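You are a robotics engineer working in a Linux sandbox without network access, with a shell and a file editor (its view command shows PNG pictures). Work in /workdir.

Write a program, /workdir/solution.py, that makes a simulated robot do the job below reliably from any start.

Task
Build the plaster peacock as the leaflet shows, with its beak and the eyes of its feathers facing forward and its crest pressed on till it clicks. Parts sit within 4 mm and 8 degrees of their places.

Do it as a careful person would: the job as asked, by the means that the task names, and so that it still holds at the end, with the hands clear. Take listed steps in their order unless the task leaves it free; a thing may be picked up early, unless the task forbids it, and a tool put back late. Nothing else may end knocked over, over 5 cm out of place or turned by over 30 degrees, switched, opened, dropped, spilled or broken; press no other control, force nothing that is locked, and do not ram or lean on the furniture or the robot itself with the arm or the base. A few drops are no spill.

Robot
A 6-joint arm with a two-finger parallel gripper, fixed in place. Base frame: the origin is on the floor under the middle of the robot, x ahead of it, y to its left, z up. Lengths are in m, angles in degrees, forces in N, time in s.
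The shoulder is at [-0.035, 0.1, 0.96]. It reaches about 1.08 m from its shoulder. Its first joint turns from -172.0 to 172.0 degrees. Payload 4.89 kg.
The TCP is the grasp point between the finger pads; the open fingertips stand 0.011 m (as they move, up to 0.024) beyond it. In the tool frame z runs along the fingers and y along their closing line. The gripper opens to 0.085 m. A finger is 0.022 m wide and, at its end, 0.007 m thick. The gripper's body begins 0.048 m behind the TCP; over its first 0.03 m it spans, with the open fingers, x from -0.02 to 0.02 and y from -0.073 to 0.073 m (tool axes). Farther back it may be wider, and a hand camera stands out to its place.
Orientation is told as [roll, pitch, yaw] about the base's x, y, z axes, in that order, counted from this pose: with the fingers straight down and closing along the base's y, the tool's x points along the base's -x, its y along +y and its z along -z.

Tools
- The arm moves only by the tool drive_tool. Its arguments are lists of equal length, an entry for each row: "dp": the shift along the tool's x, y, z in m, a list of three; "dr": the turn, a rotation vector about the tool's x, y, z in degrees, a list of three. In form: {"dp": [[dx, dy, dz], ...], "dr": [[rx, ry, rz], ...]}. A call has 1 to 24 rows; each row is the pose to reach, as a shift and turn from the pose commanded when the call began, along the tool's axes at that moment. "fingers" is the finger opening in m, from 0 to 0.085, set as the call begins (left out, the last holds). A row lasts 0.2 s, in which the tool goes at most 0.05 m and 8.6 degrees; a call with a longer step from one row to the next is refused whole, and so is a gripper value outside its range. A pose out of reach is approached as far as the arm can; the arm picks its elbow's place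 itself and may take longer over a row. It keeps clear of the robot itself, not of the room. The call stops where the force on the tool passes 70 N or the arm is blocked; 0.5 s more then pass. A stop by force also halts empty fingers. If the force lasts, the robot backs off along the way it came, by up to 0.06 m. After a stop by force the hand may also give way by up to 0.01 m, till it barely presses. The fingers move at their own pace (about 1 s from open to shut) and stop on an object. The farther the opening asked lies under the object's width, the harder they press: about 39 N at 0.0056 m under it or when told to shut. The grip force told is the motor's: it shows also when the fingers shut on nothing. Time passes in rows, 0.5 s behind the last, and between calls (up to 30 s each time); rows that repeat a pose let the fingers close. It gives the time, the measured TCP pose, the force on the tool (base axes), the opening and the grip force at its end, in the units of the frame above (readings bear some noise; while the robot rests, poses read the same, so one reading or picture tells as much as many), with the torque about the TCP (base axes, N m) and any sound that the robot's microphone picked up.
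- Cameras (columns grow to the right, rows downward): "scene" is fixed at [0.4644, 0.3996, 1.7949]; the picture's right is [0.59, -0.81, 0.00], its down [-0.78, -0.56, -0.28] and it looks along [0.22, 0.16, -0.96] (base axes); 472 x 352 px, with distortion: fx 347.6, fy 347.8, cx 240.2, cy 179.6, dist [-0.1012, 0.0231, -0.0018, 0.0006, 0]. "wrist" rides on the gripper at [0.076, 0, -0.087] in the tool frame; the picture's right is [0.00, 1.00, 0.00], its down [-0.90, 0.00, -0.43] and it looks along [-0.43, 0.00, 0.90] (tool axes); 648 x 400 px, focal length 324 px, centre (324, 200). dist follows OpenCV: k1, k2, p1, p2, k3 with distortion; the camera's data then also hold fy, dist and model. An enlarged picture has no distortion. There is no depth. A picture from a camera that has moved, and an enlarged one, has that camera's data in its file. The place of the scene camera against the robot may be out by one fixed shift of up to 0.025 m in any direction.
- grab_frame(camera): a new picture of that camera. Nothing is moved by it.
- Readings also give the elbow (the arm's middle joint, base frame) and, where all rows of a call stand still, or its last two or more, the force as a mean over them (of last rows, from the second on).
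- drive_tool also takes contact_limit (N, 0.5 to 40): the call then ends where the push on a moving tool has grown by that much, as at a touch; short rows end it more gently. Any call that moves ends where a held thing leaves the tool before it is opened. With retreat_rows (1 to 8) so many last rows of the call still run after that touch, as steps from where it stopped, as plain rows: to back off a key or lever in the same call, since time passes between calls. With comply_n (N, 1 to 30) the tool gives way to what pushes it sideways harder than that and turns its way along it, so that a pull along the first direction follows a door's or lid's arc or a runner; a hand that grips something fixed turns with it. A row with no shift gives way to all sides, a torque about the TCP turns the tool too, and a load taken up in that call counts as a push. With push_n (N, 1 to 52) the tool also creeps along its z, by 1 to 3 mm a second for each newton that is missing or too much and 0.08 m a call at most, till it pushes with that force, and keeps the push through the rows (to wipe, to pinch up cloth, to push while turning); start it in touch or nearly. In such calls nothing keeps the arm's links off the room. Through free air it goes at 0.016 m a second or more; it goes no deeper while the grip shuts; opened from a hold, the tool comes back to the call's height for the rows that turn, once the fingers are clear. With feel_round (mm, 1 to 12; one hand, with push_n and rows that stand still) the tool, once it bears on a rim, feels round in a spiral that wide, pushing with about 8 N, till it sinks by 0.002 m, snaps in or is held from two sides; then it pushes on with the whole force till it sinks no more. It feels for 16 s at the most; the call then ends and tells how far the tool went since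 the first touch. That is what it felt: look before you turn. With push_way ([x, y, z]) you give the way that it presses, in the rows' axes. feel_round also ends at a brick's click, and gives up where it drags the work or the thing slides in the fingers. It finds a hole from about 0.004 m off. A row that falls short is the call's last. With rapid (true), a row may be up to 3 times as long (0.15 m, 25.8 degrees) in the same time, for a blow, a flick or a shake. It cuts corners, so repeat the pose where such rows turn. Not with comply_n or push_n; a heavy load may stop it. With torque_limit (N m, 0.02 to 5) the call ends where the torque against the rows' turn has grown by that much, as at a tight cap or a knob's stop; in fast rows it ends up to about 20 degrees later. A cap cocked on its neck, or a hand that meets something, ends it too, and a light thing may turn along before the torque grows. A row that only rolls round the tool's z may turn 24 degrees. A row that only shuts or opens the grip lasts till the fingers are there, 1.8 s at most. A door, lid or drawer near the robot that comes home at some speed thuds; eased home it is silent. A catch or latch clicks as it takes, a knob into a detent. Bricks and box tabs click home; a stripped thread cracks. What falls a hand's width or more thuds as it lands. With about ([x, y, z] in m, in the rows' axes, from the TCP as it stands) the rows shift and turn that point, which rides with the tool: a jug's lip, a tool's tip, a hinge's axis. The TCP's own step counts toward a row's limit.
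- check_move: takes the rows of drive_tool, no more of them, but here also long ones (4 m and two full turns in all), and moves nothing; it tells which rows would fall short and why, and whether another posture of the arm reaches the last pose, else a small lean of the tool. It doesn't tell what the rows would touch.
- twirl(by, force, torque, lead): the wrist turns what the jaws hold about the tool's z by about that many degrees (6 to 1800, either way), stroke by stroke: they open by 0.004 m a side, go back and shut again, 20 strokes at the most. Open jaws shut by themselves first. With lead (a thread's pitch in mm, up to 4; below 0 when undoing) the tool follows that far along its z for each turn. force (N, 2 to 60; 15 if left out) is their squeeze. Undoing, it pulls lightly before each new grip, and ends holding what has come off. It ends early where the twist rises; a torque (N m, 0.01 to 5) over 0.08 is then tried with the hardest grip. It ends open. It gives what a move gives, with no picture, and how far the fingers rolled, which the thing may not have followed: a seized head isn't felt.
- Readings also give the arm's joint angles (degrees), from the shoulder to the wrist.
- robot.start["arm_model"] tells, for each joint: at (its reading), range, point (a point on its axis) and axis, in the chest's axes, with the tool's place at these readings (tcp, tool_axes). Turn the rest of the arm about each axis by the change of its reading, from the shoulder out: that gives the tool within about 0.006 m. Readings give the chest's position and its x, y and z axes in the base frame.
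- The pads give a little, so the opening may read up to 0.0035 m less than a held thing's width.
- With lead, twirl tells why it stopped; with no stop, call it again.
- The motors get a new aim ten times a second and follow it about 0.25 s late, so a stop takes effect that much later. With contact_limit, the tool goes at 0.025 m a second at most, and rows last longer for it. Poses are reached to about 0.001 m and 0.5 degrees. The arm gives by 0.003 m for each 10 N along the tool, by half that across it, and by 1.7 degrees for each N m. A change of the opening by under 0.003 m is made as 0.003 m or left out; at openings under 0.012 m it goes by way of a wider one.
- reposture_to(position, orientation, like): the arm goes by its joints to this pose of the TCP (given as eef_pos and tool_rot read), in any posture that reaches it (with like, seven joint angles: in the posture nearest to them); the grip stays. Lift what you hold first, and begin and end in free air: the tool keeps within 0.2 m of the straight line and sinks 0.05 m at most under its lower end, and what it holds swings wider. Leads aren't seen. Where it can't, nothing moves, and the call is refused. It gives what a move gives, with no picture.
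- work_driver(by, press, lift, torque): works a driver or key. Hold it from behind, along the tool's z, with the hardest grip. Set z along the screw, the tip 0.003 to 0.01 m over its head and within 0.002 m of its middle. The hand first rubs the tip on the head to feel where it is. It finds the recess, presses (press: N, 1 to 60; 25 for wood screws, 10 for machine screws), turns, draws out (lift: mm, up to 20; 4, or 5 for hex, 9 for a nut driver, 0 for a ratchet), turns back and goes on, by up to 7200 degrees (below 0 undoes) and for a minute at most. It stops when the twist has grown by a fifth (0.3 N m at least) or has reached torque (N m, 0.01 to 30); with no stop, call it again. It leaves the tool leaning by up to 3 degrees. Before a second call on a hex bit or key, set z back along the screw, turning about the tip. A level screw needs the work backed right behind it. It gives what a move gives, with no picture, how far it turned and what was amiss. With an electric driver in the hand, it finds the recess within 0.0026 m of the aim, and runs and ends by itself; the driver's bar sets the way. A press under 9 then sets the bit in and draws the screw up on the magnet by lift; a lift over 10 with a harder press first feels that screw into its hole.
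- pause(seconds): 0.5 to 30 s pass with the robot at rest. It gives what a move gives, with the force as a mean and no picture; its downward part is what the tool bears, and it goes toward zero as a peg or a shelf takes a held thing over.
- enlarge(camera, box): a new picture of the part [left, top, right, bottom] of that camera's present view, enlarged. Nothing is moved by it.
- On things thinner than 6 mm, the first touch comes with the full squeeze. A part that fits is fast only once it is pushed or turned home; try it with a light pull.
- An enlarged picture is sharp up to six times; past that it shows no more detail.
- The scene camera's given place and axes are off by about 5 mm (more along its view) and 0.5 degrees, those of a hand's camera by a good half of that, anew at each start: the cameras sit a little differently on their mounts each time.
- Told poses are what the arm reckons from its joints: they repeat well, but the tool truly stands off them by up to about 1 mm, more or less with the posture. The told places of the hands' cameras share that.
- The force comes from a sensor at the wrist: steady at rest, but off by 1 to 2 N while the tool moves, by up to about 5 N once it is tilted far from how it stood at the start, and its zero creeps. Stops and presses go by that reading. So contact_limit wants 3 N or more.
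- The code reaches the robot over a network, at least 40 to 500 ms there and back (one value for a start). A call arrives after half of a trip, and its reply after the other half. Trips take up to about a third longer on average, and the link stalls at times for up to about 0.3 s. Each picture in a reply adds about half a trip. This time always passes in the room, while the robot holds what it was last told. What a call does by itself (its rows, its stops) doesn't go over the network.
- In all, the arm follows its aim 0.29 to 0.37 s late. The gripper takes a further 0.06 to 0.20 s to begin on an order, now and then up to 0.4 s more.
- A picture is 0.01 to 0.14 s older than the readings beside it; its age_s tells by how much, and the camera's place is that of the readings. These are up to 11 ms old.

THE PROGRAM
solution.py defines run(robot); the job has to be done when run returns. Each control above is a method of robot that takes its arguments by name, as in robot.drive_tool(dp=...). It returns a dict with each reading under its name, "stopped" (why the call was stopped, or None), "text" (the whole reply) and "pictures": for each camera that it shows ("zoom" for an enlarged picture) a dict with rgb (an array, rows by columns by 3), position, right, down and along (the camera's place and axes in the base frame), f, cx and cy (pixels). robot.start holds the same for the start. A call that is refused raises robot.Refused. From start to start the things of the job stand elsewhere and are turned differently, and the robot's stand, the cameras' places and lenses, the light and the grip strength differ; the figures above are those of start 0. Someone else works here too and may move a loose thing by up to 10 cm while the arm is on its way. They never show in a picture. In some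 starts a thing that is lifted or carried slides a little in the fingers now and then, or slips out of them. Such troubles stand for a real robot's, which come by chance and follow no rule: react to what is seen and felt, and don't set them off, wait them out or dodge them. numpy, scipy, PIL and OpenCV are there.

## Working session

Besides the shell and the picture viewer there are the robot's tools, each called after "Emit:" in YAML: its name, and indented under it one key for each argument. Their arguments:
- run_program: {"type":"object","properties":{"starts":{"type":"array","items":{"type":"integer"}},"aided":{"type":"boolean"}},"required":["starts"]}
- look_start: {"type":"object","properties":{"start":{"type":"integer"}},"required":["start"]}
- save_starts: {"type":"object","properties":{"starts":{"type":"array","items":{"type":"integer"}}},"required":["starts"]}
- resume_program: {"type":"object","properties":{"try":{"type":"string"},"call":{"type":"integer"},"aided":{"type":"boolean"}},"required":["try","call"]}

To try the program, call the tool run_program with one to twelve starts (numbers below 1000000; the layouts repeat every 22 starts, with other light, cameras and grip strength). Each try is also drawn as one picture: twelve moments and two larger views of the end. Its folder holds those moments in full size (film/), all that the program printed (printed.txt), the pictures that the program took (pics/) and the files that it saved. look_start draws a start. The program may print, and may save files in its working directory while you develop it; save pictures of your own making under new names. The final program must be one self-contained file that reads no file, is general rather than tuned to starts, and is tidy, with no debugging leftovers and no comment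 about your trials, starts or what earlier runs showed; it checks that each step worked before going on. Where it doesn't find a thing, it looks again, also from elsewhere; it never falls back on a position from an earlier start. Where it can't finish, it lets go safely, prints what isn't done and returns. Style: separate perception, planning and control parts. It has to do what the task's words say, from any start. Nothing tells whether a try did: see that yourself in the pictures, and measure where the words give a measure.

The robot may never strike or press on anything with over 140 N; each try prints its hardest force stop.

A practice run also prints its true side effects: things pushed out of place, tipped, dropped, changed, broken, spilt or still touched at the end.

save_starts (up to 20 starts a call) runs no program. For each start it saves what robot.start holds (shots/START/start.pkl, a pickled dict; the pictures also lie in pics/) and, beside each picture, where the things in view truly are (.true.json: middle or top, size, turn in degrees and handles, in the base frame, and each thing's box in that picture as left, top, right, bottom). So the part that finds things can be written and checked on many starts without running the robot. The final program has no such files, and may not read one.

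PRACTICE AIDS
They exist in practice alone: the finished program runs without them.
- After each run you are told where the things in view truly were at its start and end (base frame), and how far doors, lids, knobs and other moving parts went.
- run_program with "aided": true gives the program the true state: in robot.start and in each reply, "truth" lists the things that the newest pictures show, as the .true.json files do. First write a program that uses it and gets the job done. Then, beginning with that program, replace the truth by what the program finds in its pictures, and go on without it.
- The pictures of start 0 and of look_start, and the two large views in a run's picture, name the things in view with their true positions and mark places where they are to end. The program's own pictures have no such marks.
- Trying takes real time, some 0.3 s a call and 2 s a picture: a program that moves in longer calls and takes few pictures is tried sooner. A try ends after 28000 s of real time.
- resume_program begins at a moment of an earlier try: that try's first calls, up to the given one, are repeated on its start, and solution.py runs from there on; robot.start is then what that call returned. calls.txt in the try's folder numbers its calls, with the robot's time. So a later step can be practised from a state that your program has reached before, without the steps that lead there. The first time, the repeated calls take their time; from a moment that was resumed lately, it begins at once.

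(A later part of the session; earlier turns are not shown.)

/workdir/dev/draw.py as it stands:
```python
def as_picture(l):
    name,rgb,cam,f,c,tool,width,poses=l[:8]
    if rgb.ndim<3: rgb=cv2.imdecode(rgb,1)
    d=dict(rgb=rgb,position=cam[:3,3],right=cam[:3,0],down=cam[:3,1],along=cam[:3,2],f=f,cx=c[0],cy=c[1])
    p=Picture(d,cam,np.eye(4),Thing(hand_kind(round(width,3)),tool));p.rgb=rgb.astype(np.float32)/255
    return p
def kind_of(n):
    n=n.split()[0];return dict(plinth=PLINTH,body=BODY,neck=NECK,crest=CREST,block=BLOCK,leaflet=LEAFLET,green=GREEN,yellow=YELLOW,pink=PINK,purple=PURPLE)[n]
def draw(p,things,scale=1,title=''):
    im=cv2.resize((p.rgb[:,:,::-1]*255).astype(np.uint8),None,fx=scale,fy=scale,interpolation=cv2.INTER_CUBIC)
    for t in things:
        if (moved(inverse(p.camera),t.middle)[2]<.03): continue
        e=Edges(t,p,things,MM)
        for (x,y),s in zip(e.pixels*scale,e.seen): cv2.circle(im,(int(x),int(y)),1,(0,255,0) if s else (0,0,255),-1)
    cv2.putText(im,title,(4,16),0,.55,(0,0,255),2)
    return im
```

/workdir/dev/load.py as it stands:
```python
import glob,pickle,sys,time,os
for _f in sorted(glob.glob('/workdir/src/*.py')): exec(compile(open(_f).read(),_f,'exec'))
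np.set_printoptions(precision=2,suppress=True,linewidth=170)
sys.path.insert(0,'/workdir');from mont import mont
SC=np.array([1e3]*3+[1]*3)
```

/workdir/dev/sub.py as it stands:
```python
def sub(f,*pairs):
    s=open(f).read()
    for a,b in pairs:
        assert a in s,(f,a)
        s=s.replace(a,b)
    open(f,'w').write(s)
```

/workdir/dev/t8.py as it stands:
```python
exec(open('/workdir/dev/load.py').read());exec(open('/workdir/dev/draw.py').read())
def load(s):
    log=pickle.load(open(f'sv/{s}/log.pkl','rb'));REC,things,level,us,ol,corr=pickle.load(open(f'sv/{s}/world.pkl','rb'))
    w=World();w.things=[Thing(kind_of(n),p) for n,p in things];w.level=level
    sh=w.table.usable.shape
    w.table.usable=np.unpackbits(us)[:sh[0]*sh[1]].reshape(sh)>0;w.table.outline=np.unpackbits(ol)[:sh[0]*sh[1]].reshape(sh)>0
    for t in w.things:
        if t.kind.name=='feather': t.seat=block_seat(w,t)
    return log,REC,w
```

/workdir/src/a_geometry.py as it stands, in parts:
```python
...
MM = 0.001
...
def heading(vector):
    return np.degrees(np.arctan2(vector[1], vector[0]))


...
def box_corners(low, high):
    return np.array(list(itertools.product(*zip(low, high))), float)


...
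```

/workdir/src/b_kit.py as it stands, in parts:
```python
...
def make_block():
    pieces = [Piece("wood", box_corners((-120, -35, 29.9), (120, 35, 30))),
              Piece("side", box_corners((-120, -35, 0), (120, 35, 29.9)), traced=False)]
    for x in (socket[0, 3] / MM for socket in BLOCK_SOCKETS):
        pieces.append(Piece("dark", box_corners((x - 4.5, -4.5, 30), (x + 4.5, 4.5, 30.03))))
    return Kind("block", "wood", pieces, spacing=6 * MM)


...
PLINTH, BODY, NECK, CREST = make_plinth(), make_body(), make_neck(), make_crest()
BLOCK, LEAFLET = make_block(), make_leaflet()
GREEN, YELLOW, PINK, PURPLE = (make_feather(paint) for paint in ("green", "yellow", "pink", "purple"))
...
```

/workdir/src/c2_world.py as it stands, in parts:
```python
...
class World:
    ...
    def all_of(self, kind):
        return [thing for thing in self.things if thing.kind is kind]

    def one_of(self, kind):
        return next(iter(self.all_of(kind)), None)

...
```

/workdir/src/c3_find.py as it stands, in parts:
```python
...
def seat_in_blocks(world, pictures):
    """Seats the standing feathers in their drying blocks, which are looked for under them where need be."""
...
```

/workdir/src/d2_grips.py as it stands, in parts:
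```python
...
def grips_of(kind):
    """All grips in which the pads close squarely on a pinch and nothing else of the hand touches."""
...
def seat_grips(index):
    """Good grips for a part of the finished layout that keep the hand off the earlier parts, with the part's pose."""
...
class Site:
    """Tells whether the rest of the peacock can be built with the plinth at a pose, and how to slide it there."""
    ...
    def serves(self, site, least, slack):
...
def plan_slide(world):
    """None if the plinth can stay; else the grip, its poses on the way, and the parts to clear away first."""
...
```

```bash
cd /workdir; cat dev/exp_common.py dev/exp4.py; cat runs/014_start2/calls.txt | cut -c1-220 | sed -n 20,32p
```

```text
import pickle,time
np.set_printoptions(precision=2,suppress=True,linewidth=170)
SC=np.array([1e3]*3+[1]*3)
class Exp:
    def __init__(s,robot):
        s.robot=robot;s.arm=Arm(robot);s.w=truth_world(TRUTH);s.held=None;s.log=[]
    def go(s,tool,**kw):
        load=(s.held.kind,inverse(s.grip.tool)) if s.held else None
        room=Room(s.w.without(s.held),s.w.level)
        s.arm.sweep(plan_path(room,s.arm.pose,tool,round(kw.get('fingers',s.arm.width),3),load),**kw)
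    def pic(s,name,points=None):
        p=s.arm.picture(points)
        if s.held: s.held.pose=s.arm.pose@inverse(s.grip.tool)
        s.log.append((name,(p.rgb*255).astype(np.uint8),p.camera,p.f,p.centre,s.arm.pose,s.arm.width,[(str(t),t.pose) for t in s.w.things]))
        return p
    def save(s): pickle.dump(s.log,open('log.pkl','wb'))
    def calib(s):
        pl=s.w.one_of(PLINTH);fan=moved(pl.pose,[0,.042,.068]);az=heading(fan-SHOULDER);pics=[]
        for dist,da,tilt,roll in ((.25,0,30,0),(.3,-60,35,0),(.4,0,35,-80),(.3,60,35,0),(.3,0,30,80)):
            s.go(view_pose(fan,dist,az+da,tilt,roll));pics.append(s.arm.picture(fan+box_corners([-.05]*3,[.05]*3)))
        s.arm.correction=calibrate(pl,pics,s.w.things);s.w.level=pl.pose[2,3]
        print('cal',untwist(s.arm.correction)*SC,pl.pose[:3,3]*1e3)
        for t in s.w.without(pl): t.pose=shift(z=s.w.level-.74)@t.pose
    def fitp(s,t,p,spread,pivot=None,reaches=(4*MM,2*MM,1*MM,.6*MM),keep=True):
        p0=t.pose;q=fit(t,[p],s.w.things,spread,reaches,pivot);p1=t.pose;t.pose=p0
        print('   fit',t,untwist(inverse(p0)@p1)*SC,round(q,2),'' if keep else '(not kept)')
        if keep: s.w.put(t,p1)
        if t is s.held: s.grip.tool=inverse(t.pose)@s.arm.pose
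    def st(s,tag,target=None):
        a=s.arm
        if s.held and target is not None:
            R=target[:3,:3];print(tag,'off',untwist(inverse(target)@a.pose@inverse(s.grip.tool))*SC,'F',a.force@R,'w %.1f'%(a.width*1e3))
        else: print(tag,'F',a.force,'w %.1f'%(a.width*1e3))
    def take(s,t,goals,unders=(1.5,)):
        n,m,g,pose=Transfer(s.w,t,goals).pick();t.pose=pose
        print('take',t,n,round(m,2),'tool in part',untwist(g.tool@turn('x',180))*SC)
        s.go(pose@g.tool@shift(z=-STAND_OFF),fingers=g.opening)
        p=s.pic('hover '+str(t));s.fitp(t,p,[.001,.003,.0003,.5,.5,3 if not t.kind.turned else .001] if t.pose[2,2]>.9 else [.003,.003,.0003,.5,.5,5],standing(*t.middle,heading(t.pose[:,0])))
        r=s.arm.line(t.pose@g.tool,5*MM,contact_limit=6);s.arm.follow([t.pose@g.tool]);print(' down',r,untwist(inverse(t.pose@g.tool)@s.arm.pose)*SC)
        for u in unders:
            if u is None: s.arm.fingers(g.opening);continue
            s.arm.fingers(max(g.width-u*MM,0));s.st(' shut %.1f asked %.1f'%(u,g.width*1e3-u)+str([l for l in s.arm.text.split('\n') if l.startswith('finger') or 'ound' in l]))
        s.held=t;s.grip=Grip(t.kind,inverse(t.pose)@s.arm.pose,g.width,g.cost);s.grip.tool=shift(*((g.tool[:3,3]-s.grip.tool[:3,3])@g.tool[:3,1]*g.tool[:3,1]))@s.grip.tool
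        p=s.pic('gripped');s.fitp(t,p,[.002,.0005,.0003,.5,.5,.5],reaches=(3*MM,2*MM,MM,.6*MM))
        way=Stop(t.pose,t.seat).way_out;t.seat=None
        print(' lift',s.arm.line(rigid(position=way)@s.arm.pose,5*MM,contact_limit=8))
        return Transfer(s.w,t,goals).drop(s.grip)
    def release(s,stop):
        t=s.held;t.pose=s.arm.pose@inverse(s.grip.tool);t.seat=stop.seat;s.arm.fingers(s.grip.opening);s.held=None
        s.arm.line(s.arm.pose@shift(z=-STAND_OFF))
    def inhand(s,p):
        t=s.held;p0=t.pose;piv=rigid(s.arm.pose[:3,:3],moved(p0,np.array(t.kind.pinches[0].middle)*MM));res=[]
        for ang in (0,-8,8,-16,16):
            t.pose=piv@turn('y',ang)@inverse(piv)@p0;q=fit(t,[p],s.w.things,[.002,.0005,.002,1,5,1],pivot=piv);res.append((q,t.pose))
            print('      inhand',ang,round(q,2),untwist(inverse(piv)@t.pose@inverse(p0)@piv)*SC)
        t.pose=max(res,key=lambda r:r[0])[1];s.grip.tool=inverse(t.pose)@s.arm.pose
def run(robot):
    e=Exp(robot);a=e.arm;w=e.w
    P=w.table.places();r=np.linalg.norm(P-SHOULDER[:2],axis=-1);az=np.degrees(np.arctan2(P[...,1],P[...,0]-.06))
    pl=w.one_of(PLINTH);lf=w.one_of(LEAFLET)
    w.table.usable=(r>.56)&(r<.95)&(abs(az-heading(pl.pose[:3,3]-SHOULDER))<25)
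    try:
        e.calib()
        for step in STEPS[4:]:
            while w.open_seats(step):
                t=[t for t in w.all_of(step.kind) if not w.built_in(t)][0]
                goals=[Stop(s.pose,s) for s in w.open_seats(step)]
                stop=e.take(t,goals,(3,))
                e.inhand(e.pic('lifted'))
                if not stop.seat:
                    print('rest',untwist(stop.pose)*SC)
                    e.go(rigid(position=stop.way_out)@stop.pose@e.grip.tool)
                    e.inhand(e.pic('rest'))
                    a.line(shift(z=.005)@stop.pose@e.grip.tool,5*MM)
                    print(a.line(shift(z=-.004)@stop.pose@e.grip.tool,MM,contact_limit=3));e.st(' down',stop.pose)
                    e.release(stop);p=e.pic('rested');e.fitp(t,p,[.003,.003,.0003,.5,.5,5]);continue
                seat=stop.seat;spin=inverse(seat.pose)@stop.pose
                home=lambda: seat.pose@spin
                aim=lambda h,x=0,y=0: home()@shift(x*MM,y*MM,seat.depth+h*MM)@e.grip.tool
                e.go(aim(25))
                p=e.pic('hover seat')
                host=seat.host
                if host is pl: e.fitp(pl,p,[.002,.002,.0003,.05,.05,.5],reaches=(2*MM,MM,.6*MM),keep=False)
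                else: e.fitp(host,p,[.001,.001,.0005,1,1,2],reaches=(2*MM,MM,.6*MM))
                e.inhand(p)
                a.line(aim(6),5*MM);a.line(aim(3),1.5*MM);e.st(' at3',home())
                p=e.pic('3mm',moved(home(),box_corners((-.025,-.025,0),(.025,.025,seat.depth+.03))))
                r=a.line(aim(-seat.depth/MM-8),1.2*MM,contact_limit=5);e.st(' pushed %s'%bool(r),home())
                for dx,dy in ((0,0),(1.2,0),(-1.2,0),(0,1.2),(0,-1.2),(2.4,0),(-2.4,0)):
                    z=untwist(inverse(home())@a.pose@inverse(e.grip.tool))[2]
                    if z<seat.depth*.7: break
                    a.line(aim(3,dx,dy),1.5*MM);e.pic('retry',moved(home(),box_corners((-.025,-.025,0),(.025,.025,seat.depth+.03))))
                    r=a.line(aim(-seat.depth/MM-8,dx,dy),1.2*MM,contact_limit=5);e.st(' again %s %s %s'%(dx,dy,bool(r)),home())
                for lim in (8,12,16,20,25) if t.kind is CREST else (10,):
                    r=a.line(a.pose@inverse(e.grip.tool)@shift(z=-.014)@e.grip.tool,.7*MM,contact_limit=lim);e.st(' pushed %s %s'%(lim,bool(r)),home());print([l[:60] for l in a.text.split('\n') if not l.startswith(('clock','eef','tool','joint','elbow','chest','ft_','force','gripper'))])
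                    p=e.pic('pushed');e.fitp(t,p,[.002,.002,.002,3,3,3],keep=False)
                    if 'click' in a.text: break
                t.pose=a.pose@inverse(e.grip.tool)
                e.release(stop);t.pose=home()
                p=e.pic('released');e.fitp(t,p,[.001,.001,.004,3,3,3],keep=False)
        for b in (0,70):
            e.go(view_pose(moved(pl.pose,[0,0,.09]),.25,heading(pl.pose[:3,1])+b,55));p=e.pic('end',moved(pl.pose,box_corners((-.05,-.05,.02),(.05,.05,.16))))
            for t in w.riders(pl): e.fitp(t,p,[.001,.001,.004,3,3,3],keep=False)
    finally: e.save()
20 46.8 s drive_tool
21 47.0 s enlarge
22 52.4 s drive_tool
23 52.6 s enlarge
24 54.9 s drive_tool
25 56.6 s drive_tool
26 56.9 s enlarge
27 60.9 s drive_tool
28 63.6 s drive_tool
29 63.9 s enlarge
30 65.8 s drive_tool
31 67.7 s drive_tool
32 68.0 s enlarge
```

```bash
cd /workdir; python - <<'E'
exec(open('dev/sub.py').read())
sub('src/b_kit.py',('''box_corners((-120, -35, 29.9), (120, 35, 30))),''','''box_corners((-120, -35, 29.9), (120, 35, 30)), slack=MM),'''))
E
cat > dev/t12.py <<'E'
exec(open('/workdir/dev/t8.py').read())
from multiprocessing import Pool
def one(s):
    log,REC,w=load(s)
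    seat_in_blocks(w,[as_picture(l) for l in log if l[0]=='survey'])
    t0=time.process_time();r=plan_slide(w)
    p=w.one_of(PLINTH).pose
    if r is None: return f'{s} none serves={Site(w).serves(p,6*MM,0)} {time.process_time()-t0:.1f}s blocks {len(w.all_of(BLOCK))}'
    g,poses,ign=r
    return f'{s} yaw {heading(p[:,0]):.0f}->{heading(poses[-1][:,0]):.0f} shift {(poses[-1]-p)[:2,3]*1e3} n {len(poses)} cost {g.cost:.2f} w {g.width*1e3:.1f} clear {[str(t) for t in ign]} {time.process_time()-t0:.1f}s'
t0=time.time();[grips_of(k) for k in (GREEN,YELLOW,PINK,PURPLE,BODY,NECK,CREST,PLINTH)];print('grips',time.time()-t0,[len(grips_of(k)) for k in (GREEN,BODY,NECK,CREST,PLINTH)])
t0=time.time();print([len(seat_grips(i)) for i in range(10)],time.time()-t0)
with Pool(2) as P:
    for r in P.imap(one,range(22)): print(r,flush=True)
E
timeout 550 python dev/t12.py
```

```text
grips 8.134845495223999 [291, 720, 2364, 288, 30]
[13, 13, 17, 17, 18, 18, 16, 2, 13, 24] 1.339796781539917
0 yaw -146->-36 shift [-30. -30.] n 23 cost 0.00 w 22.4 clear [] 1.2s
1 yaw 55->-35 shift [ 15. -15.] n 19 cost 0.00 w 22.4 clear [] 0.8s
2 yaw -55->-35 shift [-15. -45.] n 7 cost 0.00 w 22.4 clear [] 0.3s
3 none serves=True 0.1s blocks 2
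4 yaw 44->4 shift [-45. -45.] n 9 cost 0.00 w 22.4 clear [] 0.2s
5 yaw -137->173 shift [-60. -60.] n 11 cost 0.00 w 22.4 clear [] 0.3s
6 none serves=True 0.1s blocks 2
7 yaw -45->-45 shift [-60. -60.] n 11 cost 0.00 w 22.4 clear ['body', 'crest'] 10.4s
8 yaw -54->-44 shift [15. 15.] n 3 cost 0.00 w 22.4 clear [] 0.1s
9 yaw -139->171 shift [-15. -45.] n 11 cost 0.00 w 22.4 clear [] 0.2s
10 yaw -137->163 shift [ 15. -15.] n 13 cost 0.00 w 22.4 clear [] 0.2s
11 yaw 52->102 shift [0. 0.] n 11 cost 0.00 w 22.4 clear [] 0.2s
12 yaw 12->-28 shift [-45. -45.] n 9 cost 0.00 w 22.4 clear [] 0.3s
13 yaw 53->-7 shift [-60. -30.] n 13 cost 0.00 w 22.4 clear [] 0.5s
14 yaw -43->-43 shift [  15. -135.] n 19 cost 1.10 w 10.0 clear [] 1.5s
15 yaw 71->101 shift [-30. -30.] n 7 cost 0.00 w 22.4 clear [] 0.2s
16 yaw 55->105 shift [-15. -75.] n 11 cost 0.00 w 22.4 clear [] 0.4s
17 yaw 33->-17 shift [-30. -30.] n 11 cost 0.00 w 22.4 clear [] 0.2s
18 yaw -44->166 shift [-75. -45.] n 31 cost 0.00 w 22.4 clear ['body'] 8.5s
19 yaw -127->-57 shift [0. 0.] n 15 cost 0.00 w 22.4 clear [] 0.2s
20 yaw 52->-28 shift [-15. -45.] n 17 cost 0.00 w 22.4 clear [] 0.5s
21 yaw -149->-179 shift [-15. -15.] n 7 cost 0.00 w 22.4 clear [] 0.1s
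```

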